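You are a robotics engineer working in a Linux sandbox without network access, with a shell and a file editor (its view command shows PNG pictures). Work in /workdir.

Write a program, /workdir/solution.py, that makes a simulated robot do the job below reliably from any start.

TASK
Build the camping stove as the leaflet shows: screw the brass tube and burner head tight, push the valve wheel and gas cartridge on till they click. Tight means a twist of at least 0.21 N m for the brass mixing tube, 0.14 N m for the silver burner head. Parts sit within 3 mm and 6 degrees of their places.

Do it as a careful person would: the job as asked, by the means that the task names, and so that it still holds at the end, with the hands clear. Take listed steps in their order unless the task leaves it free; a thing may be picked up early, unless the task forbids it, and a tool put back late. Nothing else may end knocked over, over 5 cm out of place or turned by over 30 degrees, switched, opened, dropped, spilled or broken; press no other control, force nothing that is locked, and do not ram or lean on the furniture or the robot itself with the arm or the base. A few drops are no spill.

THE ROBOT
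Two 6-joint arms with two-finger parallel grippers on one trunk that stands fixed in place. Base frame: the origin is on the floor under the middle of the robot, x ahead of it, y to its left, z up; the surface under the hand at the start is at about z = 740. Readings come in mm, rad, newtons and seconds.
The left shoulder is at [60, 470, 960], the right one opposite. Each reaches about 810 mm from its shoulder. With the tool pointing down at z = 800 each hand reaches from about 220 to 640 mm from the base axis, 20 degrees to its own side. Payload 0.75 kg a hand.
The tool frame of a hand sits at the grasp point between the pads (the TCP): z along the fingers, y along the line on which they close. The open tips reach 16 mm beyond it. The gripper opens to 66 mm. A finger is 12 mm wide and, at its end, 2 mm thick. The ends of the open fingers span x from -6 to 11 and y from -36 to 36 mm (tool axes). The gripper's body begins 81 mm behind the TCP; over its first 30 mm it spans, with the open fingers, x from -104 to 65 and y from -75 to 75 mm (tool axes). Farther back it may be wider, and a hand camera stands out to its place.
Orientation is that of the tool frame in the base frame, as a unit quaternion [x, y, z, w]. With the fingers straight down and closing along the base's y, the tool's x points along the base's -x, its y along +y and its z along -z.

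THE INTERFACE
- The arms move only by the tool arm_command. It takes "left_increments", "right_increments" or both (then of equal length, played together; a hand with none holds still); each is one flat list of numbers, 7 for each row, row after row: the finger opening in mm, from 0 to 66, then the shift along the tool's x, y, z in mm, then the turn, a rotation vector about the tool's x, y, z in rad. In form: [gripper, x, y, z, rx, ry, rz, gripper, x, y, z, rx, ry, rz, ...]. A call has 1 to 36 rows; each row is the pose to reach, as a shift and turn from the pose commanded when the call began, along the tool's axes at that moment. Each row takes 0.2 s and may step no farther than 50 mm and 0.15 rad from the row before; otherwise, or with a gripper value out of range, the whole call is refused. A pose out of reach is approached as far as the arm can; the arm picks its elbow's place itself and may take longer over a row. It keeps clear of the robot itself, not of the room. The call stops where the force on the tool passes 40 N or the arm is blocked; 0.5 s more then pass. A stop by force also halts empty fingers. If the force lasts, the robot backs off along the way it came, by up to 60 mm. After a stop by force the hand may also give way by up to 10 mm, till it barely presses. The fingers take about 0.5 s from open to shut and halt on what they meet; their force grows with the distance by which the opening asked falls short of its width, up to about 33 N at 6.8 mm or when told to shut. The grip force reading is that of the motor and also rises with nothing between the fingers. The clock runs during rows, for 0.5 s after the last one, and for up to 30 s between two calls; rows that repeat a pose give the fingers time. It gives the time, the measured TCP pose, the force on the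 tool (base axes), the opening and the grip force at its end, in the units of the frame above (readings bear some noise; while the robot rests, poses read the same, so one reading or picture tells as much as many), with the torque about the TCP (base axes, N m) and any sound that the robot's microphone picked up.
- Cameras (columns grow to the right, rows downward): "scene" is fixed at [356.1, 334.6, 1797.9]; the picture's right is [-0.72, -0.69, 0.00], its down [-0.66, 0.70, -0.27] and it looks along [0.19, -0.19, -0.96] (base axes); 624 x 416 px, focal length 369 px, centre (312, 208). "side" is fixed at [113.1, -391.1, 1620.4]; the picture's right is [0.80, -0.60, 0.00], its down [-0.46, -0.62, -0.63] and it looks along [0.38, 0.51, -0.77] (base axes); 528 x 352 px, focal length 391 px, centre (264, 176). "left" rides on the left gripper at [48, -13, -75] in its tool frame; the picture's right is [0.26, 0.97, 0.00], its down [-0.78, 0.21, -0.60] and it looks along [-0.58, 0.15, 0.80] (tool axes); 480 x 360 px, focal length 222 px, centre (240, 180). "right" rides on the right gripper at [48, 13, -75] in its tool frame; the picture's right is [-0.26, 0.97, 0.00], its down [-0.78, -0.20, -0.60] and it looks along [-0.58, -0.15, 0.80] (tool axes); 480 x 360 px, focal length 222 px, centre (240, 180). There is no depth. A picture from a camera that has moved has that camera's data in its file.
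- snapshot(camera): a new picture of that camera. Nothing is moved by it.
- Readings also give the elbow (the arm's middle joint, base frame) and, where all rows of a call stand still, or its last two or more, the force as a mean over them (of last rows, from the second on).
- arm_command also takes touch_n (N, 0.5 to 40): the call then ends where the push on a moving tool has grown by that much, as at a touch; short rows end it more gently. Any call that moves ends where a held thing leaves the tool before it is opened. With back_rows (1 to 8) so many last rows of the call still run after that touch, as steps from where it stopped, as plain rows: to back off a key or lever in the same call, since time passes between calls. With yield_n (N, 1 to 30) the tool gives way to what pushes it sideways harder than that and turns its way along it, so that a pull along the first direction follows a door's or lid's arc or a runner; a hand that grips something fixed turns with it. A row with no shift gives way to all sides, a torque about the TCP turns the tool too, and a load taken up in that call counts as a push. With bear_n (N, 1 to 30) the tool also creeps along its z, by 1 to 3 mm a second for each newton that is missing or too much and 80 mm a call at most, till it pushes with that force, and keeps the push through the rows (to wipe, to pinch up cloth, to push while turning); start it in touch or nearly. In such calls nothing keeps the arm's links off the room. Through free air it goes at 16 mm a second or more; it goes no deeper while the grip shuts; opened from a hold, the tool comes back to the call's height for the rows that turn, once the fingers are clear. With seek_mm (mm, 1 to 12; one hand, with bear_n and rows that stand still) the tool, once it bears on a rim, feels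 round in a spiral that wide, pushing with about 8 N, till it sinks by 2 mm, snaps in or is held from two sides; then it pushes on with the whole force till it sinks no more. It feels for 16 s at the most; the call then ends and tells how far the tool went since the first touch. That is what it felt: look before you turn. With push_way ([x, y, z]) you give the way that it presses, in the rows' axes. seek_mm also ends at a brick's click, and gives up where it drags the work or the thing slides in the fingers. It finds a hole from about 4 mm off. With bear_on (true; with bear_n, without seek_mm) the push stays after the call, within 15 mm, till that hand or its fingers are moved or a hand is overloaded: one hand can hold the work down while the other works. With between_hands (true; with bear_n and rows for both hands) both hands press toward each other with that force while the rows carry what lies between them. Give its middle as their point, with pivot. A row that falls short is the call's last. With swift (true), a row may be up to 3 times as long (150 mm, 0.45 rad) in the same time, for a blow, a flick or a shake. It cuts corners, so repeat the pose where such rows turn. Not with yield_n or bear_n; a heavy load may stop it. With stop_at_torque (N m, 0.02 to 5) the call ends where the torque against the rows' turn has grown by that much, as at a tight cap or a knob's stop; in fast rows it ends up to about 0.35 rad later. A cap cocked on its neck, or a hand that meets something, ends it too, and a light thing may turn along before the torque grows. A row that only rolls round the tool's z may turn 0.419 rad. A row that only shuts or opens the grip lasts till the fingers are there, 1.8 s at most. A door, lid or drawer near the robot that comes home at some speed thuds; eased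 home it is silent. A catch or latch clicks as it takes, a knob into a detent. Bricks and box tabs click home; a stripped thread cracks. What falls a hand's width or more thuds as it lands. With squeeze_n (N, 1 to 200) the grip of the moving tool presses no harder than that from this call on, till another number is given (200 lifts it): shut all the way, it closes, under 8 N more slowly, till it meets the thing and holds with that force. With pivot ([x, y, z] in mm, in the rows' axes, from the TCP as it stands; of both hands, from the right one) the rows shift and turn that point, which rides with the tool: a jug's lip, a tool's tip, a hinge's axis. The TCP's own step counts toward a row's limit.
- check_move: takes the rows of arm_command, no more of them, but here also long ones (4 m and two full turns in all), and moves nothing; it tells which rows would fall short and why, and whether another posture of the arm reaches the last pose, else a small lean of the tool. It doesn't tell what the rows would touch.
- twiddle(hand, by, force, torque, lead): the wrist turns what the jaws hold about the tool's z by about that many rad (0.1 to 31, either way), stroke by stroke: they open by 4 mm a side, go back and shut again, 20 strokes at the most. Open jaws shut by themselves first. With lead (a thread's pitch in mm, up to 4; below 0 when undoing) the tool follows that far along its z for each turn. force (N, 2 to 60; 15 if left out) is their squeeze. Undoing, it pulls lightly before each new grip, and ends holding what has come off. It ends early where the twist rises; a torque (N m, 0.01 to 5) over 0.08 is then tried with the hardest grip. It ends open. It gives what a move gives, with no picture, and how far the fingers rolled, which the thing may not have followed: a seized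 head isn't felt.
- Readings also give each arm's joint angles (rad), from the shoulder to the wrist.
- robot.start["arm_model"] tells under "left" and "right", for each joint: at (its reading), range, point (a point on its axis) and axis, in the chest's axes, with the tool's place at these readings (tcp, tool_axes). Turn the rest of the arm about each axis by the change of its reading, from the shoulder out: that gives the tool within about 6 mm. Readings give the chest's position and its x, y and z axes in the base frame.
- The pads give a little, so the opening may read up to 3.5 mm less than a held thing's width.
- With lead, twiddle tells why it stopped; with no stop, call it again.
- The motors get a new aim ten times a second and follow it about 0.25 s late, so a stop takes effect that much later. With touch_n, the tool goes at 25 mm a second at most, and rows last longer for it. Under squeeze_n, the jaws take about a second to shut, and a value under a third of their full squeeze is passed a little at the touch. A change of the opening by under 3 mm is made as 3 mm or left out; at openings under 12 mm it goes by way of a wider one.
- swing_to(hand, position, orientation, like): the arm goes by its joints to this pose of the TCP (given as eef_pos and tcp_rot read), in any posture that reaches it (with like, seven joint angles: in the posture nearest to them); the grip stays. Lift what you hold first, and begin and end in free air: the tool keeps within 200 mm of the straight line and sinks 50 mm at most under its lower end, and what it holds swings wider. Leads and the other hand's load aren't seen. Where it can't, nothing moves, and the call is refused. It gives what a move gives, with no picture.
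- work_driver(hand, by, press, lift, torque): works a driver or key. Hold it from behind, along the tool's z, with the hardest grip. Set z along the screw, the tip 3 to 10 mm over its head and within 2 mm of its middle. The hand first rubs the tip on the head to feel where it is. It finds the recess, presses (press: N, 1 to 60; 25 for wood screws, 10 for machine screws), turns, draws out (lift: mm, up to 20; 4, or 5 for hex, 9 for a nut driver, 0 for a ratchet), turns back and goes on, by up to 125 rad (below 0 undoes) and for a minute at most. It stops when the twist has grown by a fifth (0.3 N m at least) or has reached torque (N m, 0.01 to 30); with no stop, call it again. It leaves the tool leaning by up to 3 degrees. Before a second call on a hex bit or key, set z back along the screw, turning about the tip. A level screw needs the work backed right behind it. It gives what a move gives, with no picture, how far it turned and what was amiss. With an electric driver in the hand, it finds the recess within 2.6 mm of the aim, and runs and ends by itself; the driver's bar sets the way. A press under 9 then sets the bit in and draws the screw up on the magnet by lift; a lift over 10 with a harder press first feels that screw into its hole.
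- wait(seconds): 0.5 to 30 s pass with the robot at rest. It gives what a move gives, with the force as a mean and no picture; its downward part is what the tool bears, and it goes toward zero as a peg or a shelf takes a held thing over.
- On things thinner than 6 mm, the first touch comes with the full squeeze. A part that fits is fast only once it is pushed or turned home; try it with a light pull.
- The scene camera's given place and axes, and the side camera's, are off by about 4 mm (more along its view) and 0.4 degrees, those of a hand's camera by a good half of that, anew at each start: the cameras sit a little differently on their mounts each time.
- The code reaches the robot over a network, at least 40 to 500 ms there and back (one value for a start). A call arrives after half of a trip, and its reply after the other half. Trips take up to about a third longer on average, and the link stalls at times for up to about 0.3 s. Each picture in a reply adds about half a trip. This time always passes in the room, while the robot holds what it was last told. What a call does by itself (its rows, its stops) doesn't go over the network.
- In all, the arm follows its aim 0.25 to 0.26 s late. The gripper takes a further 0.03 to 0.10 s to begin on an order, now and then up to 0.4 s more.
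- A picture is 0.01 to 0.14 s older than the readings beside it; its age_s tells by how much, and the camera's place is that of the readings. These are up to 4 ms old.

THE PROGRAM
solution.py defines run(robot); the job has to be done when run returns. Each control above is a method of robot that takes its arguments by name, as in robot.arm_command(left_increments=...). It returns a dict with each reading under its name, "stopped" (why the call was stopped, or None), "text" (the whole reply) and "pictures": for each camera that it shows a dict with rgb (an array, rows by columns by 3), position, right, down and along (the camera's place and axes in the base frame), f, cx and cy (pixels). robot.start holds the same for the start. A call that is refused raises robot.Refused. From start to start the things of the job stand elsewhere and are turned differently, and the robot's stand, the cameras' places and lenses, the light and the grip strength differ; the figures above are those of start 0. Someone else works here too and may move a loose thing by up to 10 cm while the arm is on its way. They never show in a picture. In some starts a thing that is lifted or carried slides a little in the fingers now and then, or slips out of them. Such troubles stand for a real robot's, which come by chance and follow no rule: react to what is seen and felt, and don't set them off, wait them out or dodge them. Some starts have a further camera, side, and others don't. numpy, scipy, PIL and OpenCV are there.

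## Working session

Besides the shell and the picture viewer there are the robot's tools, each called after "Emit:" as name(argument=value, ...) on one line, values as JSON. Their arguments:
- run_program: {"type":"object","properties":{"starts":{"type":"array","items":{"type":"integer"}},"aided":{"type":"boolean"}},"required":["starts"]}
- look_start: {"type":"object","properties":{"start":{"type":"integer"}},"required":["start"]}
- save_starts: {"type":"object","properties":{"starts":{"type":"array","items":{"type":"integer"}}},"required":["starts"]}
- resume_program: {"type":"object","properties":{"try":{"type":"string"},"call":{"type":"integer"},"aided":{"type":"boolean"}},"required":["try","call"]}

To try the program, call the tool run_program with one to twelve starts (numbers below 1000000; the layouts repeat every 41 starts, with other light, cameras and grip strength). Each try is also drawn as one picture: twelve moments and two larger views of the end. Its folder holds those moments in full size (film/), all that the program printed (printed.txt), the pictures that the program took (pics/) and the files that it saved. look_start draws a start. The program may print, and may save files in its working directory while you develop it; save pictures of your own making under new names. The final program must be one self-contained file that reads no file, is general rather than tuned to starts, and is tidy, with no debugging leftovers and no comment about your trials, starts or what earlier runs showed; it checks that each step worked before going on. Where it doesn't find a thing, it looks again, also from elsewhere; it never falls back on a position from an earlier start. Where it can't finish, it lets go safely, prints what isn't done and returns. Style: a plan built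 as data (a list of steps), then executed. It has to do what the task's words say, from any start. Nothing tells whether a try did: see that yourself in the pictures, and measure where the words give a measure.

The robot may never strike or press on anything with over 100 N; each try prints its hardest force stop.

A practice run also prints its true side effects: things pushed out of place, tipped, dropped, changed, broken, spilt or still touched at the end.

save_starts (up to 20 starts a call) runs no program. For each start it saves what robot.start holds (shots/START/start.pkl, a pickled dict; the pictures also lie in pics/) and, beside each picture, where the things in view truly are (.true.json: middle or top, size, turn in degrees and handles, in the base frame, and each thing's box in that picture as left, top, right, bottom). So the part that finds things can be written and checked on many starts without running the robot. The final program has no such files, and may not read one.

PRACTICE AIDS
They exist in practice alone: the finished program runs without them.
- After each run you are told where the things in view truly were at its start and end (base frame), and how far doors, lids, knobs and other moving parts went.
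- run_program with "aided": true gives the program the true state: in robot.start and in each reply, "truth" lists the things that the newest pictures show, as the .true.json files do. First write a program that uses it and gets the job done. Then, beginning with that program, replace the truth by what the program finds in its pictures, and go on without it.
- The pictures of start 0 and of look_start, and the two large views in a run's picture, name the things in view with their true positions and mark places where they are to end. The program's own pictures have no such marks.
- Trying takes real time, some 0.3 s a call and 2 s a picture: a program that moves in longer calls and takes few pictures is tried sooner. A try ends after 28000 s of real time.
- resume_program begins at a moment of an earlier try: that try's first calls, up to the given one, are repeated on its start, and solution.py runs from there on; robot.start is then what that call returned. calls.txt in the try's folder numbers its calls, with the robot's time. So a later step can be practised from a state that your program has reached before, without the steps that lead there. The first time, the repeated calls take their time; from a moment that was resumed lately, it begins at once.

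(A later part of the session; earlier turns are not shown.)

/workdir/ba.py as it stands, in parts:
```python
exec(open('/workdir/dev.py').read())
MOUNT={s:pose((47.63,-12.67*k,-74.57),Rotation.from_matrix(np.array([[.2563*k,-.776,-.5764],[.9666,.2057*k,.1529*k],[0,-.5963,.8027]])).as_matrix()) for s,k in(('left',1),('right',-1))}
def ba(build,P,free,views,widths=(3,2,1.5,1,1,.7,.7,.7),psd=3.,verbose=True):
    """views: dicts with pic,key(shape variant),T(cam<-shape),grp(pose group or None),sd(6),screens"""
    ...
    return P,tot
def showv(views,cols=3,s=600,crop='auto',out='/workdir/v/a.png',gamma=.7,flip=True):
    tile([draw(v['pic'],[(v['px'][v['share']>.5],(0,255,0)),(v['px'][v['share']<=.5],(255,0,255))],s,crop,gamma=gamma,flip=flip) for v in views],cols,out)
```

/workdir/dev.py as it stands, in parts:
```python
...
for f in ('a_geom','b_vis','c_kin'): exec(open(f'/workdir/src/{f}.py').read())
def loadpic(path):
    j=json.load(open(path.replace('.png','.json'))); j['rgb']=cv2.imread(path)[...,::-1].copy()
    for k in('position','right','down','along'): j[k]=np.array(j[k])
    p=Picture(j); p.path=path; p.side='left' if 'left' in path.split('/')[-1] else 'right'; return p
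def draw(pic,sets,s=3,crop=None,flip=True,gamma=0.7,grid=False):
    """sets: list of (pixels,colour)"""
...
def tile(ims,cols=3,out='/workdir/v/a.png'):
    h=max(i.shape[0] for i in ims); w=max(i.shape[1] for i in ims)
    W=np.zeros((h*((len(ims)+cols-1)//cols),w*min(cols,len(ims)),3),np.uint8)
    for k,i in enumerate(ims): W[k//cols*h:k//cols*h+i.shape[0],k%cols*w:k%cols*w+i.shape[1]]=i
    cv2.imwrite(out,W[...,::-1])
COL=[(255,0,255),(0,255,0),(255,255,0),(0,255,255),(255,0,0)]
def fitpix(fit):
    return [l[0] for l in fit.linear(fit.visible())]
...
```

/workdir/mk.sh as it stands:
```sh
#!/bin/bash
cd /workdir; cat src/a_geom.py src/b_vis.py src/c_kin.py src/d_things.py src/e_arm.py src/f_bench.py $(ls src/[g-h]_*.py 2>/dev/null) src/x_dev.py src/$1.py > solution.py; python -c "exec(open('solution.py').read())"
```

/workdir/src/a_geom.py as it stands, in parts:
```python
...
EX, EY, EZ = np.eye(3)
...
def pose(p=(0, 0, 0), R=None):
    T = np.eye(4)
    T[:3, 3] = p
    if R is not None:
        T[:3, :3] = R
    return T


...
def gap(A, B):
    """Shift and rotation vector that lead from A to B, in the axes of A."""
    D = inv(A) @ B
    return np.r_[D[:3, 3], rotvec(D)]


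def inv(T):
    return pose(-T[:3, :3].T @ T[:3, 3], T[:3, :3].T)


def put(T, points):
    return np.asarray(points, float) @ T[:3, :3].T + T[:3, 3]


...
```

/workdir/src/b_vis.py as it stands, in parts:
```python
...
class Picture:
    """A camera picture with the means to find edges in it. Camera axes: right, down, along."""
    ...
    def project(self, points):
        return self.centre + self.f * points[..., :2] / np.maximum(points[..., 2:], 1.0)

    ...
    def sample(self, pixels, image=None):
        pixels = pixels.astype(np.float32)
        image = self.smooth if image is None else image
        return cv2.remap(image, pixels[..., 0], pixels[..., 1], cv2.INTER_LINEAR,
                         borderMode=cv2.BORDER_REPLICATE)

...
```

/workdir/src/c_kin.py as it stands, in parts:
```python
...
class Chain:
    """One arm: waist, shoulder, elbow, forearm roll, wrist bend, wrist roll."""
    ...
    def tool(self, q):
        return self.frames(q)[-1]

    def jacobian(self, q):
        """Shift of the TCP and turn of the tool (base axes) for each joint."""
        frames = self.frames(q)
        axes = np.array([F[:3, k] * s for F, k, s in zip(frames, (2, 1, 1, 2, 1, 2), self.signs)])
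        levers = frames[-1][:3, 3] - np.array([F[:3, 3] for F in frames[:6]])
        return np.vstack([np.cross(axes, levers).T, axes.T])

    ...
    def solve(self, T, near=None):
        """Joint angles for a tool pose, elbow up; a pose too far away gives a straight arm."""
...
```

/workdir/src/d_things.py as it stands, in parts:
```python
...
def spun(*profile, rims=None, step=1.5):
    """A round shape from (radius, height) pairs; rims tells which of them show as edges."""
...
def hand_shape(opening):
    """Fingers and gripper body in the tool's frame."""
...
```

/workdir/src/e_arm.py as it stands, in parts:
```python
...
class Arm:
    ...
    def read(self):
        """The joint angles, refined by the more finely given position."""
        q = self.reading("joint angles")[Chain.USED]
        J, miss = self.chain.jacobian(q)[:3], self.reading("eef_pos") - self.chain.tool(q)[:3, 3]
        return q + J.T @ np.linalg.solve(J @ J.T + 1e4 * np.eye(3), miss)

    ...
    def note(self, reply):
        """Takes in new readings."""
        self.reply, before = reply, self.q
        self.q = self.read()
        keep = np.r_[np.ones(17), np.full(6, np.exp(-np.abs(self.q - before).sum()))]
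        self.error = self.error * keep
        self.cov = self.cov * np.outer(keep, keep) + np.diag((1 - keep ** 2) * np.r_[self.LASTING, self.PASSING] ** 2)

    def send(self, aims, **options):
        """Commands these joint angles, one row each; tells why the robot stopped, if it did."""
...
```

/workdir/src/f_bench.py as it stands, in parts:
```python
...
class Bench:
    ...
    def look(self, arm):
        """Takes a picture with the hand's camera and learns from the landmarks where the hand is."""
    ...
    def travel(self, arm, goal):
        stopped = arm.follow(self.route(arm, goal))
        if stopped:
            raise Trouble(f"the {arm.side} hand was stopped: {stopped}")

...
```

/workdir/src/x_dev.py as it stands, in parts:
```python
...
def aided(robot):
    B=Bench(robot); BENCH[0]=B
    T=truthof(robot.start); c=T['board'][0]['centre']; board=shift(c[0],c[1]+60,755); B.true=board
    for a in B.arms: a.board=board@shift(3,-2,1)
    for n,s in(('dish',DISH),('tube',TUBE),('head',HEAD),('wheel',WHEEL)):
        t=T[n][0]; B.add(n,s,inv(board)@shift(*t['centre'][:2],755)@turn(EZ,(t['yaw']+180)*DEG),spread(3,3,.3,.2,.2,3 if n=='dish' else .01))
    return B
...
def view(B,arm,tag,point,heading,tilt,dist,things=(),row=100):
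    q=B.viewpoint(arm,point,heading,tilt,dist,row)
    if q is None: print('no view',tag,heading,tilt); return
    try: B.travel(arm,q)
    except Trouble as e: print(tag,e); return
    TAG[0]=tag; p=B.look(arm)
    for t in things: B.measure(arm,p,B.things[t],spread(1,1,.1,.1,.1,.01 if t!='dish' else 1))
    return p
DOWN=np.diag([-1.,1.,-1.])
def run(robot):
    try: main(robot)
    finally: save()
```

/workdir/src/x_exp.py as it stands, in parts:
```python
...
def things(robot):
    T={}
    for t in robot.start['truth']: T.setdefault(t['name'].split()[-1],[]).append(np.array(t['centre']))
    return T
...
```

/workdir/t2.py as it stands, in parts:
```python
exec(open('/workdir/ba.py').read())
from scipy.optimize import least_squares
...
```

```bash
cd /workdir && head -c 7000 runs/006_start15/printed.txt | cut -c1-110
```

```text
  l look n1441 sup0.66 z1.1 [-4.9   0.32  1.24 -1.56 -0.43 -1.51]
  l look n1439 sup0.76 z0.9 [ 0.3   1.19  0.87  0.22 -0.01  0.04]
  l look n794 sup0.77 z1.6 [ 0.38  0.25 -0.98  0.05  0.17 -0.05]
  l look n901 sup0.75 z0.9 [ 0.01 -0.31  0.05  0.11 -0.03 -0.1 ]
  l look n1149 sup0.76 z0.5 [-0.1   0.04  0.08  0.06  0.05 -0.04]
  l look n1138 sup0.68 z1.5 [ 0.72 -0.01  0.31  0.05 -0.16  0.17]
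  l look n701 sup0.78 z1.2 [-0.19 -0.41  0.27  0.04  0.   -0.03]
L err [-0.4  -0.17  0.21  0.96 -2.01  0.14] [-0.    0.01] [-3.48 -1.84  1.47 -0.25 -0.22  1.01]
sd [0.95 1.11 1.38 0.3  0.59 0.59]
  l look n496 sup0.76 z2.6 [ 0.52 -0.82  0.02  0.12  0.1  -0.03]
  l head n141 sup0.60 z1.5 [ 0.17 -0.35  0.46 -0.04 -0.06 -0.  ]
  l look n956 sup0.66 z1.4 [ 0.12  0.29  0.28  0.16 -0.11  0.02]
  l head n143 sup0.52 z2.3 [ 0.37  1.44  0.51  0.04 -0.09  0.  ]
no view head -1.6 0.7
  l look n135 sup0.79 z1.3 [-0.53 -0.26 -0.18  0.02 -0.01 -0.05]
  l head n141 sup0.65 z1.3 [-0.56 -0.17  0.33 -0.08  0.03  0.  ]
no view cart -1.6 0.8
  l look n58 sup0.86 z1.5 [ 0.26  0.42  0.29 -0.08  0.04  0.12]
  l cartridge n213 sup0.70 z1.6 [-0.84 -1.22  0.09 -0.05 -0.   -0.  ]
  l look n25 sup0.89 z0.5 [ 0.03  0.14  0.05 -0.04  0.    0.02]
  l cartridge n166 sup0.62 z1.1 [-0.17  0.17  0.16 -0.04  0.04  0.  ]
  l look n122 sup0.78 z0.6 [ 0.03  0.02 -0.04 -0.04  0.03  0.05]
  l look n24 sup0.89 z0.3 [-0.01  0.01  0.03 -0.03 -0.01 -0.03]
  l look n626 sup0.78 z1.4 [-0.36 -0.23 -0.5   0.02  0.07  0.05]
  r look n1068 sup0.78 z2.5 [-0.81  6.28 -1.56  0.1  -2.39  5.09]
  r look n511 sup0.82 z1.5 [ 0.73 -0.3   1.81  0.25  0.22 -0.1 ]
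  r look n1396 sup0.78 z1.3 [ 1.82 -1.2  -0.81 -0.03 -0.16 -0.13]
no view cal 1.5 0
  r look n412 sup0.73 z1.3 [-0.63  0.46  0.83  0.15  0.15  0.11]
  r look n987 sup0.73 z1.1 [-0.2  -0.12 -1.06  0.1  -0.09 -0.01]
R err [-0.97  0.09 -0.05  2.78  0.3   2.38] [ 0.01 -0.06] [ 1.72 -3.83  4.51  1.98  0.82  1.54]
sd [1.72 1.61 1.45 0.53 0.79 0.58]
  r look n7 sup0.00 z0.0 [0. 0. 0. 0. 0. 0.]
  r tube n192 sup0.65 z0.8 [-0.09  1.02 -0.17  0.03  0.1  -0.  ]
  r look n694 sup0.75 z1.8 [-1.16 -0.41 -0.2   0.11  0.11 -0.04]
  r tube n225 sup0.65 z2.3 [ 0.14 -2.23  0.1  -0.08  0.02  0.  ]
  r look n9 sup0.89 z0.3 [ 0.06  0.03 -0.01 -0.03  0.01 -0.  ]
  r tube n196 sup0.62 z2.1 [-0.36  2.06 -0.05  0.03  0.06  0.  ]
  r look n65 sup0.83 z0.8 [ 0.07  0.05  0.26  0.01  0.02 -0.1 ]
  r tube n189 sup0.71 z1.4 [ 1.04 -0.6  -0.11  0.03 -0.13 -0.  ]
  r look n19 sup0.89 z1.1 [ 0.34  0.49  0.34  0.03 -0.    0.04]
  r wheel n140 sup0.66 z0.5 [0.24 0.89 0.04 0.01 0.07 0.  ]
no view wheel 1.6 0.8
  r look n27 sup0.79 z0.4 [0.08 0.09 0.05 0.01 0.   0.05]
  r wheel n130 sup0.83 z0.8 [-0.77 -0.13  0.03  0.02 -0.01  0.  ]
no view wheel 2.6 0.4
  r look n42 sup0.89 z0.8 [ 0.08  0.01  0.08  0.02 -0.    0.12]
  r cartridge n161 sup0.74 z0.3 [-0.1   0.21  0.01  0.03  0.    0.  ]
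  r look n17 sup0.90 z0.6 [0.11 0.05 0.17 0.02 0.06 0.03]
  r cartridge n168 sup0.69 z1.3 [ 0.26 -0.35 -0.19 -0.07  0.02 -0.  ]
  r look n195 sup0.69 z0.5 [ 0.2  -0.17 -0.08 -0.01  0.02  0.02]
  r cartridge n202 sup0.84 z1.3 [ 0.96  0.81 -0.09  0.1  -0.03  0.  ]
  r look n38 sup0.81 z0.9 [ 0.15  0.03 -0.16  0.    0.06  0.07]
  r cartridge n153 sup0.79 z2.2 [ 0.16 -0.03 -0.41  0.05 -0.03  0.  ]
no view cart -0.3 0.9
  r look n181 sup0.87 z0.8 [ 0.08 -0.01 -0.02 -0.    0.03  0.11]
  r look n285 sup0.84 z0.6 [ 0.01  0.03  0.05 -0.01 -0.01 -0.04]
  r look n270 sup0.82 z0.7 [ 0.05  0.04  0.05 -0.02  0.01  0.03]
  r look n210 sup0.83 z0.3 [ 0.05 -0.02 -0.04  0.   -0.01 -0.01]
  r look n210 sup0.85 z0.9 [ 0.05 -0.04 -0.06  0.05  0.    0.01]
  r look n211 sup0.84 z0.3 [ 0.04  0.02 -0.01 -0.01 -0.01  0.  ]
  r look n218 sup0.84 z0.9 [ 0.03 -0.03 -0.04  0.01 -0.04 -0.03]
no 7
0 dq [-0.27 -1.74  0.94  0.14  4.47  0.99] dp [-0.69  0.87  0.54] band [2.53 8.96 5.31 1.63 1.   2.9 ]
0 dq [ 2.11  1.5  -2.24 -1.69  4.99  0.99] dp [-0.78 -0.15 -0.07] band [2.53 8.47 4.89 1.63 2.2  2.93]
0 dq [-1.6   2.44 -3.9   1.02  4.8  -5.01] dp [ 0.43  0.36 -0.03] band [2.24 9.65 6.01 1.43 2.82 2.75]
-20 dq [-0.18  1.44 -5.53  1.2   2.94 -3.01] dp [ 0.55 -0.79  0.89] band [2.26 9.2  6.48 1.6  2.94 3.77]
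0 dq [ 2.36  1.66  5.02 -1.59 -6.51  1.99] dp [-0.78 -0.36 -2.22] band [2.26 9.87 5.95 1.49 2.48 3.49]
-8 dq [ 2.54 -3.11 -2.3  -1.52  0.95  1.99] dp [-0.19 -1.12  2.12] band [ 2.65 11.11  6.16  1.78  2.54  4.  ]
0 dq [-0.95 -3.07  3.4   1.28 -2.06 -3.01] dp [-0.15  0.46  0.48] band [ 2.58 12.22  5.83  1.67  2.39  3.66]
-3 dq [ 0.47  2.24 -0.   -1.55  0.87  0.99] dp [-0.17  0.28 -1.06] band [ 2.51 11.44  5.83  1.42  2.45  3.46]
0 dq [1.32 2.68 0.28 0.98 0.88 0.99] dp [-0.89 -0.24 -1.35] band [ 2.51 12.64  5.83  1.29  2.51  3.61]
10 dq [-0.79 -1.03  5.27  1.34 -4.21 -1.01] dp [-0.38  0.56 -1.02] band [ 2.42 12.31  7.48  1.45  3.77  3.54]
0 dq [-0.8   0.95 -4.36 -1.66  4.6   5.99] dp [0.71 0.26 0.79] band [ 2.42 11.9   6.68  1.35  2.92  2.44]
0 dq [ 0.8   1.42  5.1  -1.03 -8.44 -1.09] dp [-0.63 -0.35 -2.02] band [ 2.42 12.31  6.53  1.35  2.76  2.34]
0 dq [-0.35  0.84 -2.37  0.57  7.56 -1.09] dp [-0.13  0.93  0.02] band [ 2.39 12.59  5.81  1.31  0.71  2.53]
0 dq [-0.78  0.33 -0.67  0.43  1.21  0.91] dp [ 0.25  0.35 -0.03] band [ 2.39 12.7   5.96  1.31  0.94  2.45]
-20 dq [-2.63 -1.3  -1.93  0.21  5.11 -3.69] dp [1.06 1.28 1.1 ] band [ 2.39 13.2   6.13  1.33  1.25  2.56]
0 dq [-0.79  0.47 -0.01 -0.99 -0.51  3.31] dp [ 0.42  0.31 -0.18] band [ 2.5  13.02  6.13  1.33  1.21  2.44]
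-8 dq [-0.27  0.15 -2.5   0.74  1.61 -2.65] dp [ 0.41 -0.29  0.59] band [ 2.5  12.98  6.35  1.37  1.3   2.53]
0 dq [-0.36  0.48 -2.11  0.78  1.77 -2.65] dp [ 0.31 -0.09  0.29] band [ 2.5  12.98  6.55  1.37  1.43  2.62]
-3 dq [-0.5  -0.42  0.23  0.49  1.87 -0.81] dp [-0.03  0.53  0.06] band [ 2.5  13.12  6.53  1.39  1.55  2.65]
0 dq [-0.49  0.2   0.45  0.54  1.81 -0.81] dp [-0.13  0.63 -0.33] band [ 2.5  13.12  6.53  1.39  1.68  2.68]
10 dq [-1.02  2.26  2.28 -3.97 -6.79 -0.05] dp [ 0.71  0.2  -1.47] band [ 2.5  14.1   7.27  2.04  3.64  2.66]
0 dq [-0.45 -0.47 -1.75 -0.02 -0.95 -1.05] dp [ 0.64 -0.5   0.81] band [ 2.53 13.92  6.96  2.04  3.8   2.66]
0 dq [-1.32  2.35 -4.04  0.85  5.94  2.65] dp [0.12 0.47 0.22] band [ 2.52 13.75  6.01  2.15  2.86  2.37]
0 dq [ 3.09 -2.31  1.14 -3.9  -3.14 -0.35] dp [ 0.31 -0.94  0.76] band [ 2.3  12.73  5.72  1.86  2.12  2.3 ]
0 dq [-2.17 -0.07  0.62 -1.12 -1.63 -2.35] dp [ 0.6   0.88 -0.14] band [ 2.   12.75  5.87  2.04  2.45  2.3 ]
-20 dq [-2.26  0.8  -7.51  0.72  4.95 -2.23] dp [ 1.53 -0.01  1.48] band [ 2.2  12.57  7.08  2.11  3.04  2.53]
0 dq [0.2  1.16 0.17 0.3  0.62 1.77] dp [-0.31  0.07 -0.49] band [ 2.19 12.57  7.06  2.11  3.11  2.4 ]
-8 dq [ 1.23 -1.33  0.29 -0.26 -0.49 -3.51] dp [-0.07 -0.52  0.47] band [ 2.19 12.97  7.03  2.1   3.07  2.56]
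0 dq [ 0.78  0.26  2.81 -0.59 -4.59  1.49] dp [-0.2  -0.22 -0.94] band [ 2.31 12.88  7.03  2.1   3.07  2.5 ]
-3 dq [0.54 2.99 1.08 0.05 3.06 2.4 ] dp [-1.11  0.58 -1.22] band [ 2.31 11.84  7.03  2.1   3.31  2.41]
0 dq [ 0.
```

```bash
cd /workdir && python - <<'E'
exec(open('dev.py').read())
np.set_printoptions(precision=1,linewidth=200)
for run in('005_start37','005_start18'):
  st,L=pickle.load(open(f'/workdir/runs/{run}/log.pkl','rb'))
  C=Chain(st,'left')
  for j in range(6):
    m=[l for l in L if l[0]=='move' and l[1]==f'j{j}']
    Q=np.array([np.array(l[4]['left_joint angles'])[C.USED] for l in m]); A=np.array([l[3] for l in m]); q0=A[-1]
    if j==0 and run[-1]=='7': print('cmd',((A[:,j]-q0[j])*1e3).round().astype(int))
    print(j,'lag',((A[:,j]-Q[:,j])*1e3).round().astype(int),'others range',(np.ptp(Q,axis=0)*1e3).round().astype(int))
E
```

```text
cmd [  6  12  18  24  30  36  30  24  18  12   6   0  -6 -12 -18 -24 -18 -12  -6   0]
0 lag [ 3  5  4  3  1  1 -3 -4 -3 -2 -2 -3 -2 -3 -2 -3  3  6  5  5] others range [56  2  7  0  6  3]
1 lag [  2   8   7   9  10   6   0  -6 -12 -18 -24 -23 -24 -23 -24 -25 -19 -13  -5   1] others range [ 2 31  5  3 10  7]
2 lag [ 7 11 14  4  5 11  3  1 -3  1  0  3  7  1  6  3  9 10 13  6] others range [ 0  5 54  5 14  8]
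3 lag [ 4  9  8  7  7  5 -1  0 -6 -4  3 -3 -1  0 -6  0  6  4  4  5] others range [ 0  2  1 55  5  5]
4 lag [  6   3  -1   5   4  -1  -3  -9 -12 -11 -10 -14  -3  -7  -8  -7   5   4  -3   3] others range [ 0  0  3  5 60  5]
5 lag [ 3  2  3  7  6  5 -1 -4 -4 -5 -6 -3 -6 -7 -4 -6  0 -1  5  2] others range [ 2  2  2  0 10 49]
0 lag [ 3  2  3  3  4  3 -3 -2 -3 -2 -2 -1  0 -1 -2 -3  3  4  7  4] others range [54  2  1  3  5  6]
1 lag [  2   5   4   3   4   4  -3  -9 -15 -21 -24 -26 -27 -26 -22 -24 -18 -12  -6   0] others range [ 4 33  3  7 10  5]
2 lag [10 14 11 12 11  8  2 -2  6  0 -1  2  3  2  1  2  8  9 12  7] others range [ 0  4 54  5  9  1]
3 lag [ 6  5  8  1  7  3  2  1 -1 -4 -3 -2 -1 -3 -4 -3  3  7  4  3] others range [ 0  1  2 54  6  4]
4 lag [ -1  -3   3   0   6   0  -3  -7 -11 -14  -9 -15  -4 -10 -12 -15  -5   2  -2   0] others range [ 0  0  5  5 50  0]
5 lag [ 5  5  3  3  3  5 -1  2 -4 -3 -2  0  1 -5 -5 -8  0  6  7  6] others range [ 0  2  3  2  4 49]
```

```bash
cd /workdir && cat > src/e5.py <<'E'
def main(robot):
    B=aided(robot); L,R=B.arms
    np.set_printoptions(precision=1,linewidth=220)
    B.travel(R,R.solve(pose([-100,-520,260],DOWN)))
    B.travel(L,L.solve(pose([0,0,160],DOWN)))
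    a0=L.aim.copy(); out={}
    def series(tag,aimss,**kw):
        Q=[];A=[]
        for aims in aimss:
            if aims is None: L.note(robot.wait(seconds=1))
            else: L.send(aims,**kw)
            Q.append(L.q);A.append(L.aim)
        out[tag]=(np.array(A),np.array(Q))
    series('hold1',[[a0]]*8)
    series('wait',[None]*4)
    series('hold5',[[a0]*5]*8)
    for j in (4,2,0,1):
        e=np.eye(6)[j]; a=L.aim
        ks=[0,1,2,3,4,5,4,3,2,1,0]
        series(f'ramp{j}',[[a+e*.02*(k0+(k1-k0)*(i+1)/10) for i in range(10)] for k0,k1 in zip(ks,ks[1:])])
        n=.002 if j!=1 else .004
        series(f'step{j}',[[a+e*n*k] for k in list(range(1,13))+list(range(11,-1,-1))])
    pickle.dump(out,open('out.pkl','wb'))
E
./mk.sh e5
```

```text
(no output)
```

Emit:
run_program(starts=[15], aided=true)

```text
start 15: the program ran to its end; ended at 250 s after 159 calls; force stops 0; side effects: none; picture: runs/007_start15/film.png
truly, at the start (base frame, mm): black slotted dish middle [431.0, -276.0, 763.0], turned -152.0 degrees; steel pot arm middle [324.0, 439.0, 789.0], turned 0.0 degrees; steel pot arm middle [324.0, 389.0, 789.0], turned 0.0 degrees; steel pot arm middle [324.0, 339.0, 789.0], turned 0.0 degrees; gold wind petal middle [458.0, 474.0, 784.0], turned 0.0 degrees; gold wind petal middle [458.0, 434.0, 784.0], turned 0.0 degrees; gold wind petal middle [458.0, 394.0, 784.0], turned 0.0 degrees; gold wind petal middle [458.0, 354.0, 784.0], turned 0.0 degrees; gold wind petal middle [458.0, 314.0, 784.0], turned 0.0 degrees; gold wind petal middle [458.0, 274.0, 784.0], turned 0.0 degrees; brass mixing tube middle [352.0, -150.0, 772.0], turned -23.0 degrees; silver burner head middle [319.0, 68.0, 762.0], turned 174.0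 degrees; black valve wheel middle [431.0, -70.0, 763.0], turned 19.0 degrees; blue gas cartridge middle [523.0, -83.0, 787.0], turned -180.0 degrees; stove board middle [408.0, 90.0, 753.0], turned -90.0 degrees; orange stove body middle [408.0, 116.0, 786.0], turned -90.0 degrees
truly, at the end (base frame, mm): black slotted dish middle [431.0, -276.0, 763.0], turned -152.0 degrees; steel pot arm middle [324.0, 439.0, 789.0], turned 0.0 degrees; steel pot arm middle [324.0, 389.0, 789.0], turned 0.0 degrees; steel pot arm middle [324.0, 339.0, 789.0], turned 0.0 degrees; gold wind petal middle [458.0, 474.0, 784.0], turned 0.0 degrees; gold wind petal middle [458.0, 434.0, 784.0], turned 0.0 degrees; gold wind petal middle [458.0, 394.0, 784.0], turned 0.0 degrees; gold wind petal middle [458.0, 354.0, 784.0], turned 0.0 degrees; gold wind petal middle [458.0, 314.0, 784.0], turned 0.0 degrees; gold wind petal middle [458.0, 274.0, 784.0], turned 0.0 degrees; brass mixing tube middle [352.0, -150.0, 772.0], turned -23.0 degrees; silver burner head middle [319.0, 68.0, 762.0], turned 174.0 degrees; black valve wheel middle [431.0, -70.0, 763.0], turned 19.0 degrees; blue gas cartridge middle [523.0, -83.0, 787.0], turned -180.0 degrees; orange stove body middle [408.0, 116.0, 786.0], turned -90.0 degrees; stove board middle [408.0, 90.0, 753.0], turned -90.0 degrees
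```

```bash
cd /workdir && cat > t3.py <<'E'
import pickle,sys,numpy as np
np.set_printoptions(linewidth=220)
out=pickle.load(open(sys.argv[1]+'/out.pkl','rb'))
for k,(A,Q) in out.items():
    E=((A-Q)*1e3).round().astype(int)
    if k[-1] in '024' or k=='step1' or k=='ramp1':
        j=int(k[-1]); print(k,'lag',E[:,j]); 
        for i in (2,4):
            if i!=j: print('    other',i,E[:,i])
    else: print(k,*[E[:,j] for j in range(6)])
E
python t3.py $(ls -d runs/* | tail -1)
```

```text
hold1 [3 3 2 2 2 2 1 1] [3 3 3 2 2 2 1 1] [-3 -2 -2 -1 -1  0  1  1] [2 4 4 4 4 4 4 4] [-8 -7 -7 -8 -7 -7 -8 -8] [1 1 1 1 1 1 1 1]
wait [2 2 2 1] [1 0 0 0] [2 2 3 3] [4 4 4 4] [-6 -6 -6 -6] [1 1 1 1]
hold5 [1 2 2 2 2 2 2 2] [ 0  0  0 -1 -1 -1 -2 -2] [3 3 3 4 4 4 5 5] [4 4 4 4 4 4 4 4] [-6 -6 -6 -7 -6 -6 -7 -7] [1 1 1 1 1 1 1 1]
ramp4 lag [  1   0   6  -1   0  -8 -12  -7  -8 -15]
    other 2 [4 4 4 4 5 5 6 5 6 6]
step4 lag [-13  -7  -5  -2   0  -2   0   1   1   2   4   4  -3  -5  -6  -8 -10 -12   2   1  -1  -3  -5  -7]
    other 2 [7 7 7 6 6 5 5 5 4 4 3 3 3 3 3 3 3 4 3 2 2 2 2 2]
ramp2 lag [ 9  9  7  8  7 -1 -7  1 -3 -5]
    other 4 [  1   0   0   3   1  -8   0 -10  -2  -4]
step2 lag [-2  0  2  2  4  6  7  4  7  8 10  9  7  6  4  2  3  1  0  2  1  1  1  0]
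    other 4 [-4  1  1  4 -3 -3 -2  2 -2 -2 -2 -1 -1 -7 -6 -6 -6 -6 -7 -6 -6 -7 -5 -4]
ramp0 lag [ 3  4  4  3  3 -2 -1 -3 -4 -2]
    other 2 [1 2 3 2 2 2 3 2 3 3]
    other 4 [-5 -4 -4 -3 -3 -3 -1  2  0 -4]
step0 lag [ 1  3  5  4  5  5  5  4  6  3  5  5  3  1 -1 -1 -1 -2 -4 -1 -3 -3 -3 -2]
    other 2 [3 3 3 3 4 3 2 3 4 4 4 4 5 5 5 5 5 6 6 6 6 6 7 7]
    other 4 [-4 -4 -4 -4 -3 -2 -3 -2 -3 -3 -3 -2 -2 -2 -2 -2 -2 -7 -6 -6 -6 -6 -6 -6]
ramp1 lag [  3   3   5  -1  -1 -21 -28 -30 -31 -28]
    other 2 [4 5 4 5 5 5 5 5 6 7]
    other 4 [-2  1 -1  0 -4 -2 -6 -4 -8 -4]
step1 lag [-24 -19 -15 -11  -7  -3  -1   1   2   3  -5  -3  -8 -12 -15 -19 -23 -27 -27 -31 -28 -29 -28 -27]
    other 2 [7 7 7 7 7 6 7 6 7 6 7 7 8 8 8 9 8 9 8 8 9 9 8 8]
    other 4 [ -4  -2  -6  -5  -3  -5  -6  -4  -5  -3  -9  -6  -7  -7 -12  -9  -8 -11  -6  -7  -6  -6  -6  -7]
```

```bash
cd /workdir && cat > src/e5.py <<'E'
def main(robot):
    B=aided(robot); L,R=B.arms; VERB[0]=0
    np.set_printoptions(precision=1,linewidth=220)
    B.travel(R,R.solve(pose([-100,-520,260],DOWN)))
    for h,t,d,pt in((-.6,.2,330,(0,80,0)),(.6,.1,300,(0,80,0)),(-1.6,.4,280,(0,0,20)),(-2.4,0,260,(0,0,20))):
        view(B,L,'cal',pt,h,t,d)
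    B.travel(L,L.solve(pose([0,0,130],DOWN)))
    a0=L.aim.copy(); out={}
    def series(tag,aimss,pics=False,**kw):
        Q=[];A=[];C=[]
        for aims in aimss:
            L.send(aims,**kw)
            Q.append(L.q);A.append(L.aim)
            if pics:
                e,c=L.error.copy(),L.cov.copy(); L.cov[17:,17:]+=np.diag([1,1,1,.005,.005,.005])**2; c0=L.tool(); B.look(L); d=np.linalg.solve(L.chain.jacobian(L.q),np.kron(np.eye(2),c0[:3,:3])@gap(c0,L.tool())); L.error,L.cov=e,c; C.append(d)
        out[tag]=(np.array(A),np.array(Q))
        if pics: print(tag,'true-read'); print((np.array(C)*1e3).T)
    j=1; e=np.eye(6)[j]; a=L.aim
    series('step1',[[a+e*.004*k] for k in list(range(1,10))+list(range(8,-1,-1))],True)
    a=L.aim;  ks=[0,1,2,1,0,1,2,1,0,1,2,1,0]
    series('tiny0',[[a+np.eye(6)[0]*.0002*k] for k in ks])
    series('tiny4',[[a+np.eye(6)[4]*.0005*k] for k in ks])
    series('tiny5',[[a+np.eye(6)[5]*.001*k] for k in ks])
    series('slow1',[[a+e*.02*(k0+(k1-k0)*(i+1)/20) for i in range(20)] for k0,k1 in zip(ks,ks[1:])])
    series('fast1',[[a+e*.02*k1] for k0,k1 in zip(ks,ks[1:])])
    series('rest1',[[a+e*.02*k1]*4 for k0,k1 in zip(ks,ks[1:])])
    pickle.dump(out,open('out.pkl','wb'))
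E
./mk.sh e5; sed -i "s/if k\[-1\] in '024' or k=='step1' or k=='ramp1':/if k[-1].isdigit():/; s/for i in (2,4):/for i in (2,3,4):/" t3.py
```

```text
(no output)
```

Emit:
run_program(starts=[15], aided=true)

```text
start 15: the program ran to its end; ended at 198 s after 124 calls; force stops 0; side effects: none; picture: runs/008_start15/film.png
truly, at the start (base frame, mm): black slotted dish middle [431.0, -276.0, 763.0], turned -152.0 degrees; steel pot arm middle [324.0, 439.0, 789.0], turned 0.0 degrees; steel pot arm middle [324.0, 389.0, 789.0], turned 0.0 degrees; steel pot arm middle [324.0, 339.0, 789.0], turned 0.0 degrees; gold wind petal middle [458.0, 474.0, 784.0], turned 0.0 degrees; gold wind petal middle [458.0, 434.0, 784.0], turned 0.0 degrees; gold wind petal middle [458.0, 394.0, 784.0], turned 0.0 degrees; gold wind petal middle [458.0, 354.0, 784.0], turned 0.0 degrees; gold wind petal middle [458.0, 314.0, 784.0], turned 0.0 degrees; gold wind petal middle [458.0, 274.0, 784.0], turned 0.0 degrees; brass mixing tube middle [352.0, -150.0, 772.0], turned -23.0 degrees; silver burner head middle [319.0, 68.0, 762.0], turned 174.0 degrees; black valve wheel middle [431.0, -70.0, 763.0], turned 19.0 degrees; blue gas cartridge middle [523.0, -83.0, 787.0], turned -180.0 degrees; stove board middle [408.0, 90.0, 753.0], turned -90.0 degrees; orange stove body middle [408.0, 116.0, 786.0], turned -90.0 degrees
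truly, at the end (base frame, mm): black slotted dish middle [431.0, -276.0, 763.0], turned -152.0 degrees; steel pot arm middle [324.0, 439.0, 789.0], turned 0.0 degrees; steel pot arm middle [324.0, 389.0, 789.0], turned 0.0 degrees; steel pot arm middle [324.0, 339.0, 789.0], turned 0.0 degrees; gold wind petal middle [458.0, 474.0, 784.0], turned 0.0 degrees; gold wind petal middle [458.0, 434.0, 784.0], turned 0.0 degrees; gold wind petal middle [458.0, 394.0, 784.0], turned 0.0 degrees; gold wind petal middle [458.0, 354.0, 784.0], turned 0.0 degrees; gold wind petal middle [458.0, 314.0, 784.0], turned 0.0 degrees; gold wind petal middle [458.0, 274.0, 784.0], turned 0.0 degrees; brass mixing tube middle [352.0, -150.0, 772.0], turned -23.0 degrees; silver burner head middle [319.0, 68.0, 762.0], turned 174.0 degrees; black valve wheel middle [431.0, -70.0, 763.0], turned 19.0 degrees; blue gas cartridge middle [523.0, -83.0, 787.0], turned -180.0 degrees; orange stove body middle [408.0, 116.0, 786.0], turned -90.0 degrees; stove board middle [408.0, 90.0, 753.0], turned -90.0 degrees
step1 true-read
[[-0.4 -0.3 -0.2 -0.1 -0.2 -0.1 -0.5 -0.1  0.2  0.  -0.1 -0.5 -0.5 -0.8 -0.2  0.3 -0.9 -0.7]
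 [ 4.3  0.3  1.3  0.4  2.3  0.9  1.9  1.8  1.6  1.2  1.2  1.2  1.1  1.6  1.2  0.6  0.4  0. ]
 [ 1.4  0.5 -0.7  1.1  0.8  0.3 -0.6 -0.1 -0.7 -0.1 -0.3 -0.4 -0.2 -0.8 -0.7 -0.5 -0.3  0.7]
 [ 0.7  0.3  0.3  0.1  0.2  0.2 -0.3 -0.1 -0.7 -0.2  0.3  0.2  0.1  0.8 -1.  -0.8  0.2  0.5]
 [ 2.5 -0.6  0.4 -1.5  2.9 -1.2 -0.6  0.4  0.4 -0.2 -0.1  0.5  0.1  0.6  0.8  1.8  0.4 -0.1]
 [ 3.5  0.  -0.1  0.2  0.1  0.2  0.4  0.3  1.   0.5  0.7  0.6  0.8  0.3  0.6  0.7 -0.1 -0.4]]
```

```bash
cd /workdir && python t3.py $(ls -d runs/* | tail -1)
```

```text
step1 lag [  3   2  -1   2   1   2   6   3   5   0  -4  -9 -13 -16 -20 -23 -24 -26]
    other 2 [8 8 5 6 6 6 6 6 5 5 5 5 5 3 3 3 2 3]
    other 3 [6 6 6 5 5 5 5 5 5 5 9 9 9 9 7 8 9 9]
    other 4 [-1 -2 -5 -3 -5 -7 -2 -3 -4 -4 -5 -3 -5  2  2 -3 -4 -5]
tiny0 lag [1 1 2 1 1 2 2 1 1 1 2 2 2]
    other 2 [3 4 4 4 5 4 5 5 5 6 6 6 6]
    other 3 [9 9 9 9 9 9 9 9 9 9 9 7 7]
    other 4 [-5 -6 -6 -6 -7 -7 -7 -7 -7 -7 -7 -7 -7]
tiny4 lag [-7 -6 -6 -7 -7 -6 -6 -5 -6 -5 -5 -5 -5]
    other 2 [6 6 6 6 5 5 5 4 3 3 3 3 3]
    other 3 [8 7 7 7 7 7 7 7 7 7 7 7 7]
tiny5 lag [-2 -1  0 -1 -2 -1  0 -1 -2 -1  0 -1 -2]
    other 2 [3 3 3 3 3 3 3 3 4 4 4 4 4]
    other 3 [7 7 7 7 7 7 7 7 7 7 7 7 7]
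    other 4 [-5 -5 -5 -5 -5 -5 -5 -5 -6 -6 -6 -6 -6]
slow1 lag [  4   4 -17 -26  -4   4 -17 -23  -1   6 -15 -26]
    other 2 [3 1 2 3 2 2 3 4 4 4 6 6]
    other 3 [7 7 7 8 8 7 8 5 8 8 7 6]
    other 4 [ 0 -2 -4 -7  0 -6 -6 -3 -4 -2 -3 -7]
fast1 lag [ -6   1 -19 -24  -4   7 -13 -26  -5   0 -21 -26]
    other 2 [6 6 6 6 4 5 4 5 5 5 6 5]
    other 3 [6 5 7 7 7 7 7 5 5 6 5 5]
    other 4 [-7 -5 -5 -5  0 -3 -6 -5 -5 -7 -9 -8]
rest1 lag [ -6   2 -18 -21  -1   6 -14 -25  -4   3 -17 -28]
    other 2 [6 6 6 5 5 6 7 8 7 8 7 8]
    other 3 [7 7 6 6 7 7 7 7 7 7 7 6]
    other 4 [ -9  -7  -5  -6  -5  -5 -11  -9  -6  -7  -7 -12]
```

```bash
cd /workdir && cat > dv.py <<'E'
"""offline helpers, second generation"""
import json, pickle, glob, sys, time
for f in sorted(glob.glob('/workdir/src/[a-i]_*.py')): exec(open(f).read())
_s=open('/workdir/dev.py').read(); exec(_s[_s.index('def loadpic'):_s.index('def fitpix')])
_s=open('/workdir/ba.py').read(); exec(_s[_s.index('MOUNT='):])
np.set_printoptions(precision=2,suppress=True,linewidth=170)
def TRACE(*a): pass
def rundir(run): return sorted(glob.glob(f'/workdir/runs/{run}*'))[-1]
def recs(run,tags=None):
    out=[]
    for i,r in enumerate(pickle.load(open(rundir(run)+'/log.pkl','rb'))):
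        if tags is None or any(r['tag'].startswith(t) for t in tags):
            h,w=r['rgb'].shape[:2]
            p=Picture(dict(rgb=r['rgb'],f=r['f'],cx=w/2,cy=h/2,right=EX,down=EY,along=EZ,position=(0,0,0))); p.__dict__.update({k:v for k,v in r.items() if k not in('rgb','f')}); p.i=i; out.append(p)
    return out
def hands(p): return [(hand_shape(round(p.gap)),inv(p.cam)@p.tool,2.5)]
def label(im,t): cv2.putText(im,t,(3,12),0,.45,(255,0,255),1); return im
def showfits(ps,cols=4,s=400,crop='auto',out='/workdir/v/a.png',skip=('look',),gamma=.7):
    ims=[]
    for p in ps:
        sets=[(f[2],COL[i%5]) for i,f in enumerate(p.fits) if f[0] not in skip and len(f[2])]
        ims.append(label(draw(p,sets,s,crop if sets else None,gamma=gamma),f'{p.i} {p.tag} '+' '.join(f'{f[3]:.2f}' for f in p.fits)))
    tile(ims,cols,out)
E
cat > t.py <<'E'
exec(open('dv.py').read())
def tube(P,k=None): return spun((16,0),(16,P['f']),(P['r'],P['f']),(P['r'],P['h']),(P['t'],P['h']),(P['t'],P['H']))
def head(P,k=None): return spun((P['r'],P['z0']),(P['r'],P['z1']),(P['r2'],P['z2']),rims=[1,1,0])
def wheel(P,k=None): return spun((P['r'],0),(P['r'],P['z1']),(P['r2'],P['z2']))
def cart(P,k=None): return spun((32.5,P['z0']),(32.5,P['z1']),(P['r2'],P['z2']),(P['r3'],P['z3']),(P['r4'],P['z3']),(P['r4'],P['z4']),rims=[1,1,0,0,1,1],step=3.)
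allv=[]
for tag,name,b,P in(('tube','tube',tube,dict(f=2.5,r=10,h=27,t=6,H=35)),('head','head',head,dict(r=21,z0=1,z1=9,r2=12,z2=14)),('wheel','wheel',wheel,dict(r=12.5,z1=14.5,r2=10.5,z2=17)),('cart','cartridge',cart,dict(z0=0,z1=158,r2=27,z2=169,r3=15,z3=176,r4=16.5,z4=185))):
    ps=recs('006',[tag])
    views=[dict(pic=p,key=0,T=inv(p.cam)@p.things[name],grp=i,sd=[1,1,.3,.004,.004,1e-4] if tag!='cart' else [.5,.5,.5,.003,.003,1e-4],screens=hands(p)) for i,p in enumerate(ps)]
    P,_=ba(b,P,list(P),views,psd=2)
    allv+=views[:4] if tag!='cart' else views[:6]
showv(allv,5,320)
E
python t.py
```

```text
f=2.66(+-0.2), r=9.78, h=25.97(+-0.2), t=5.23, H=35.14(+-0.2)
sup [0.76 0.76 0.75 0.76] rms 0.43
r=21.12, z0=0.37(+-0.7), z1=10.84(+-0.6), r2=12.00(+-2.0), z2=14.00(+-2.0)
sup [0.75 0.7  0.72] rms 0.27
r=12.50, z1=14.45(+-0.3), r2=10.72, z2=16.84(+-0.3)
sup [0.69 0.83] rms 0.31
z0=-0.22(+-0.3), z1=154.94(+-0.3), r2=31.58(+-0.5), z2=167.16(+-0.9), r3=14.99(+-1.2), z3=175.88(+-0.3), r4=16.62, z4=184.56(+-0.3)
sup [0.77 0.79 0.82 0.8  0.84 0.84] rms 0.36
```

View /workdir/v/a.png

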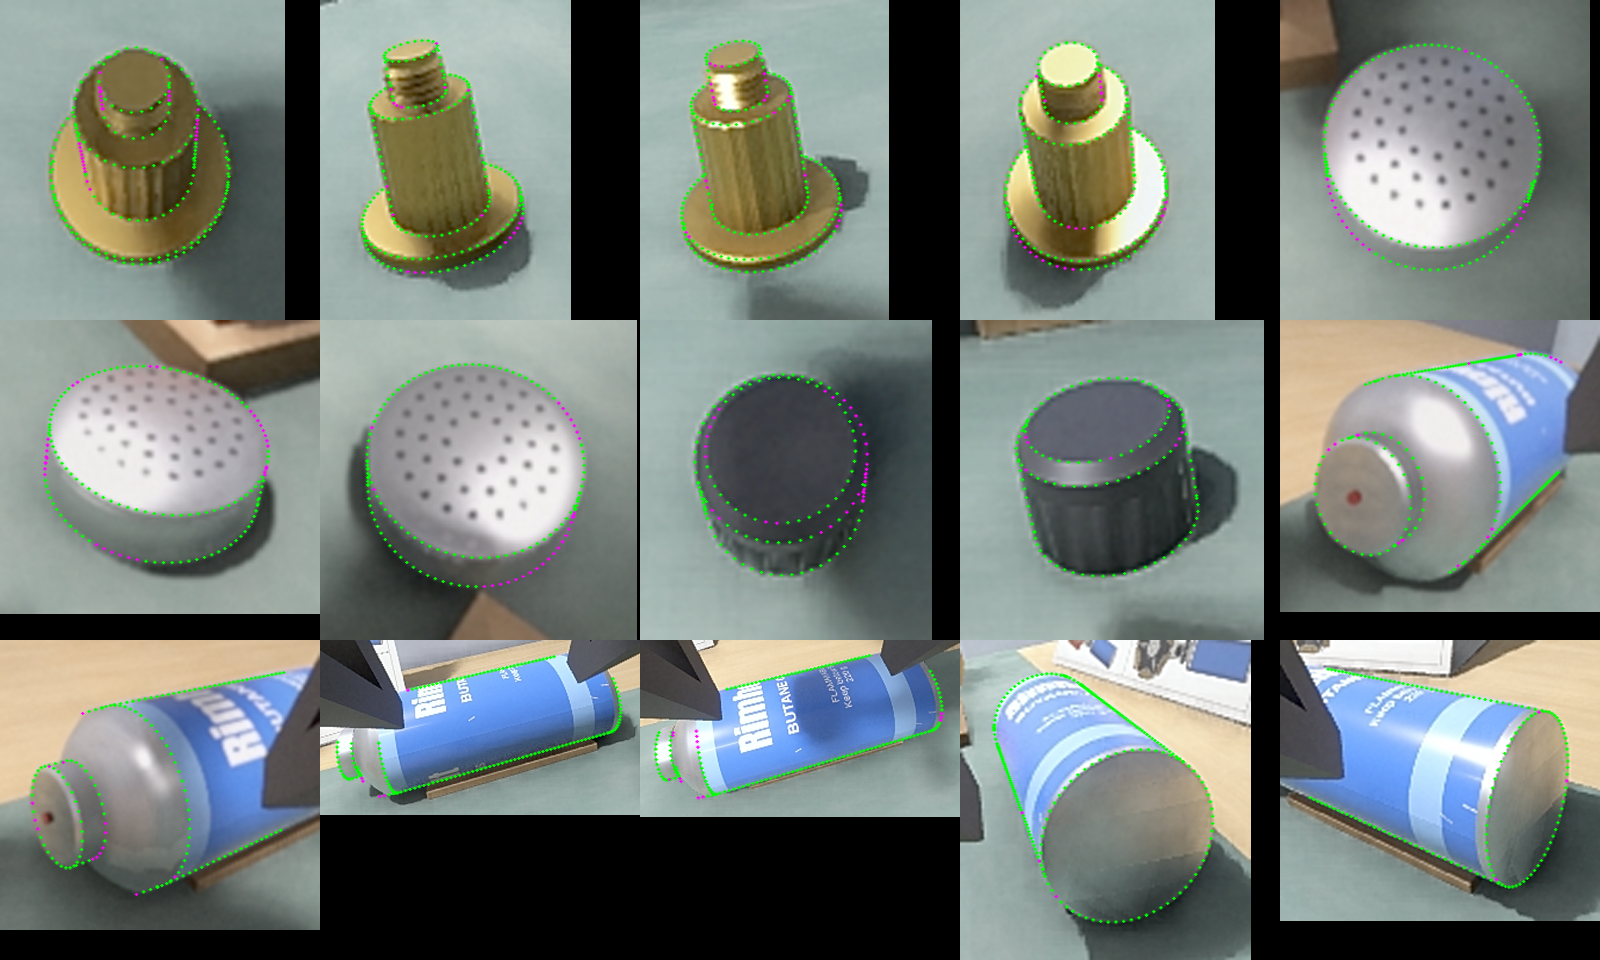

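```bash
cd /workdir && cat > t.py <<'E'
exec(open('dv.py').read())
ps=recs('006',['grip'])
ims=[]
for p in ps:
    C=inv(p.cam)@p.otool
    sets=[(p.project(put(C,hand_shape(round(p.ogap)).skin[::3])),(255,0,255))]
    ims.append(label(draw(p,[],1.6,(130,0,370,260),gamma=.5),str(np.round(inv(C)[:3,3]))))
tile(ims,4)
E
python t.py
```

```text
(no output)
```

View /workdir/v/a.png

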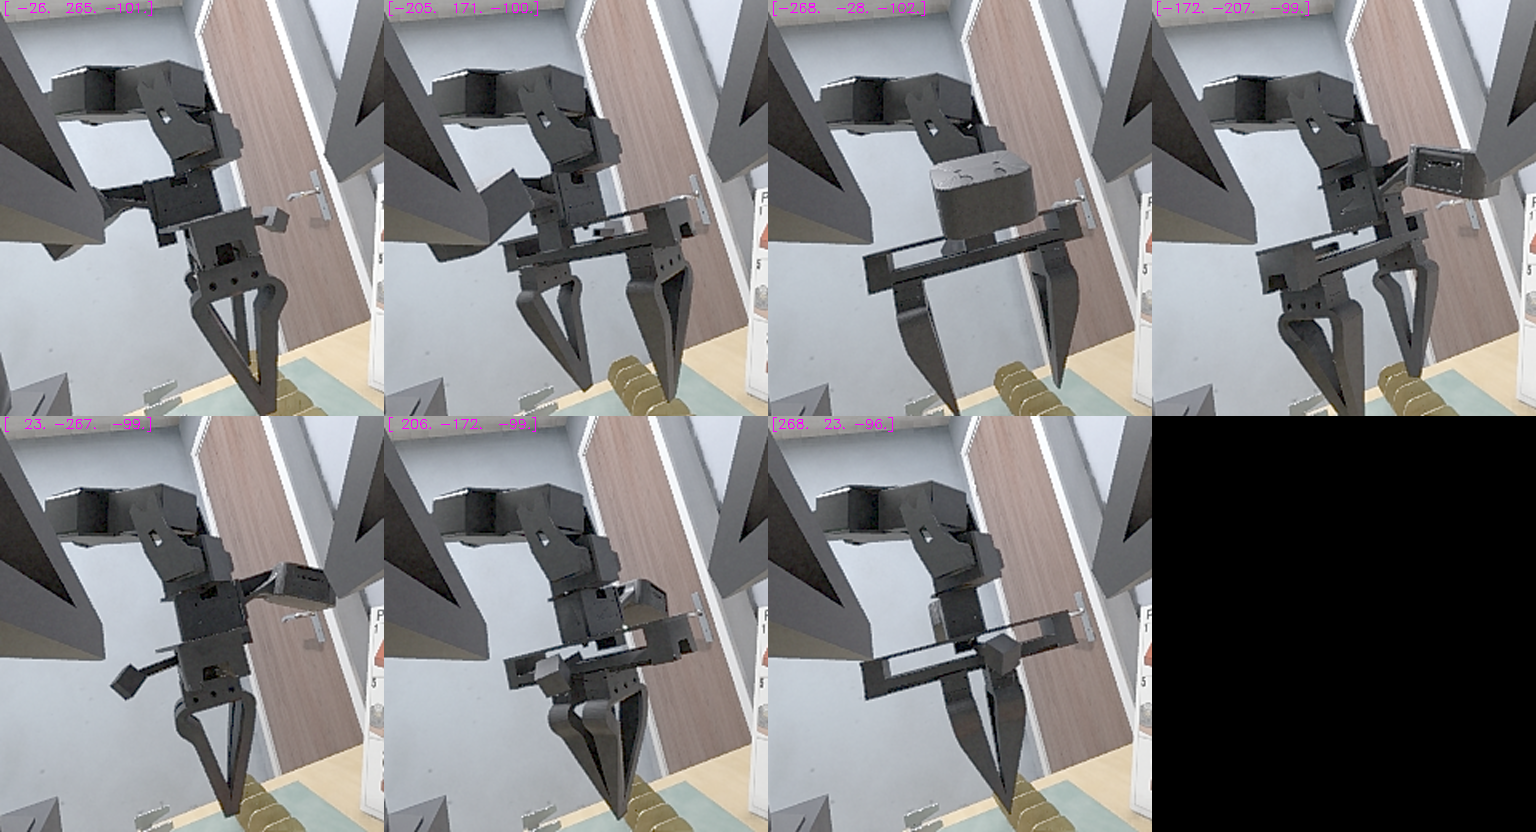

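```bash
cd /workdir && cat > t.py <<'E'
exec(open('dv.py').read())
ps=recs('006',['grip'])
ims=[]; S=3
for i,ax,off in((4,0,-8),(2,1,-15),(6,1,15)):
    p=ps[i]; C=inv(p.cam)@p.otool
    zs,us=np.meshgrid(np.arange(-250,30,1/S),np.arange(-120,80,1/S) if ax==0 else np.arange(-85,85,1/S),indexing='ij')
    X=np.zeros(zs.shape+(3,)); X[...,2]=zs; X[...,ax]=us; X[...,1-ax]=off
    im=p.sample(p.project(put(C,X)),p.rgb); im=(255*(im/255.)**.5).astype(np.uint8)
    u0=us[0,0]
    for u in range(-120,100,20):
        x=int((u-u0)*S); im[::4,max(x,0):max(x+1,0)]=(255,0,0); cv2.putText(im,str(u),(x-10,12),0,.4,(255,0,0))
    for z in range(-240,30,20):
        y=int((z+250)*S); im[y,::4]=(255,0,0); cv2.putText(im,str(z),(0,y),0,.4,(255,0,0))
    ims.append(im)
cv2.imwrite('v/a.png',np.hstack(ims)[...,::-1])
E
python t.py
```

```text
(no output)
```

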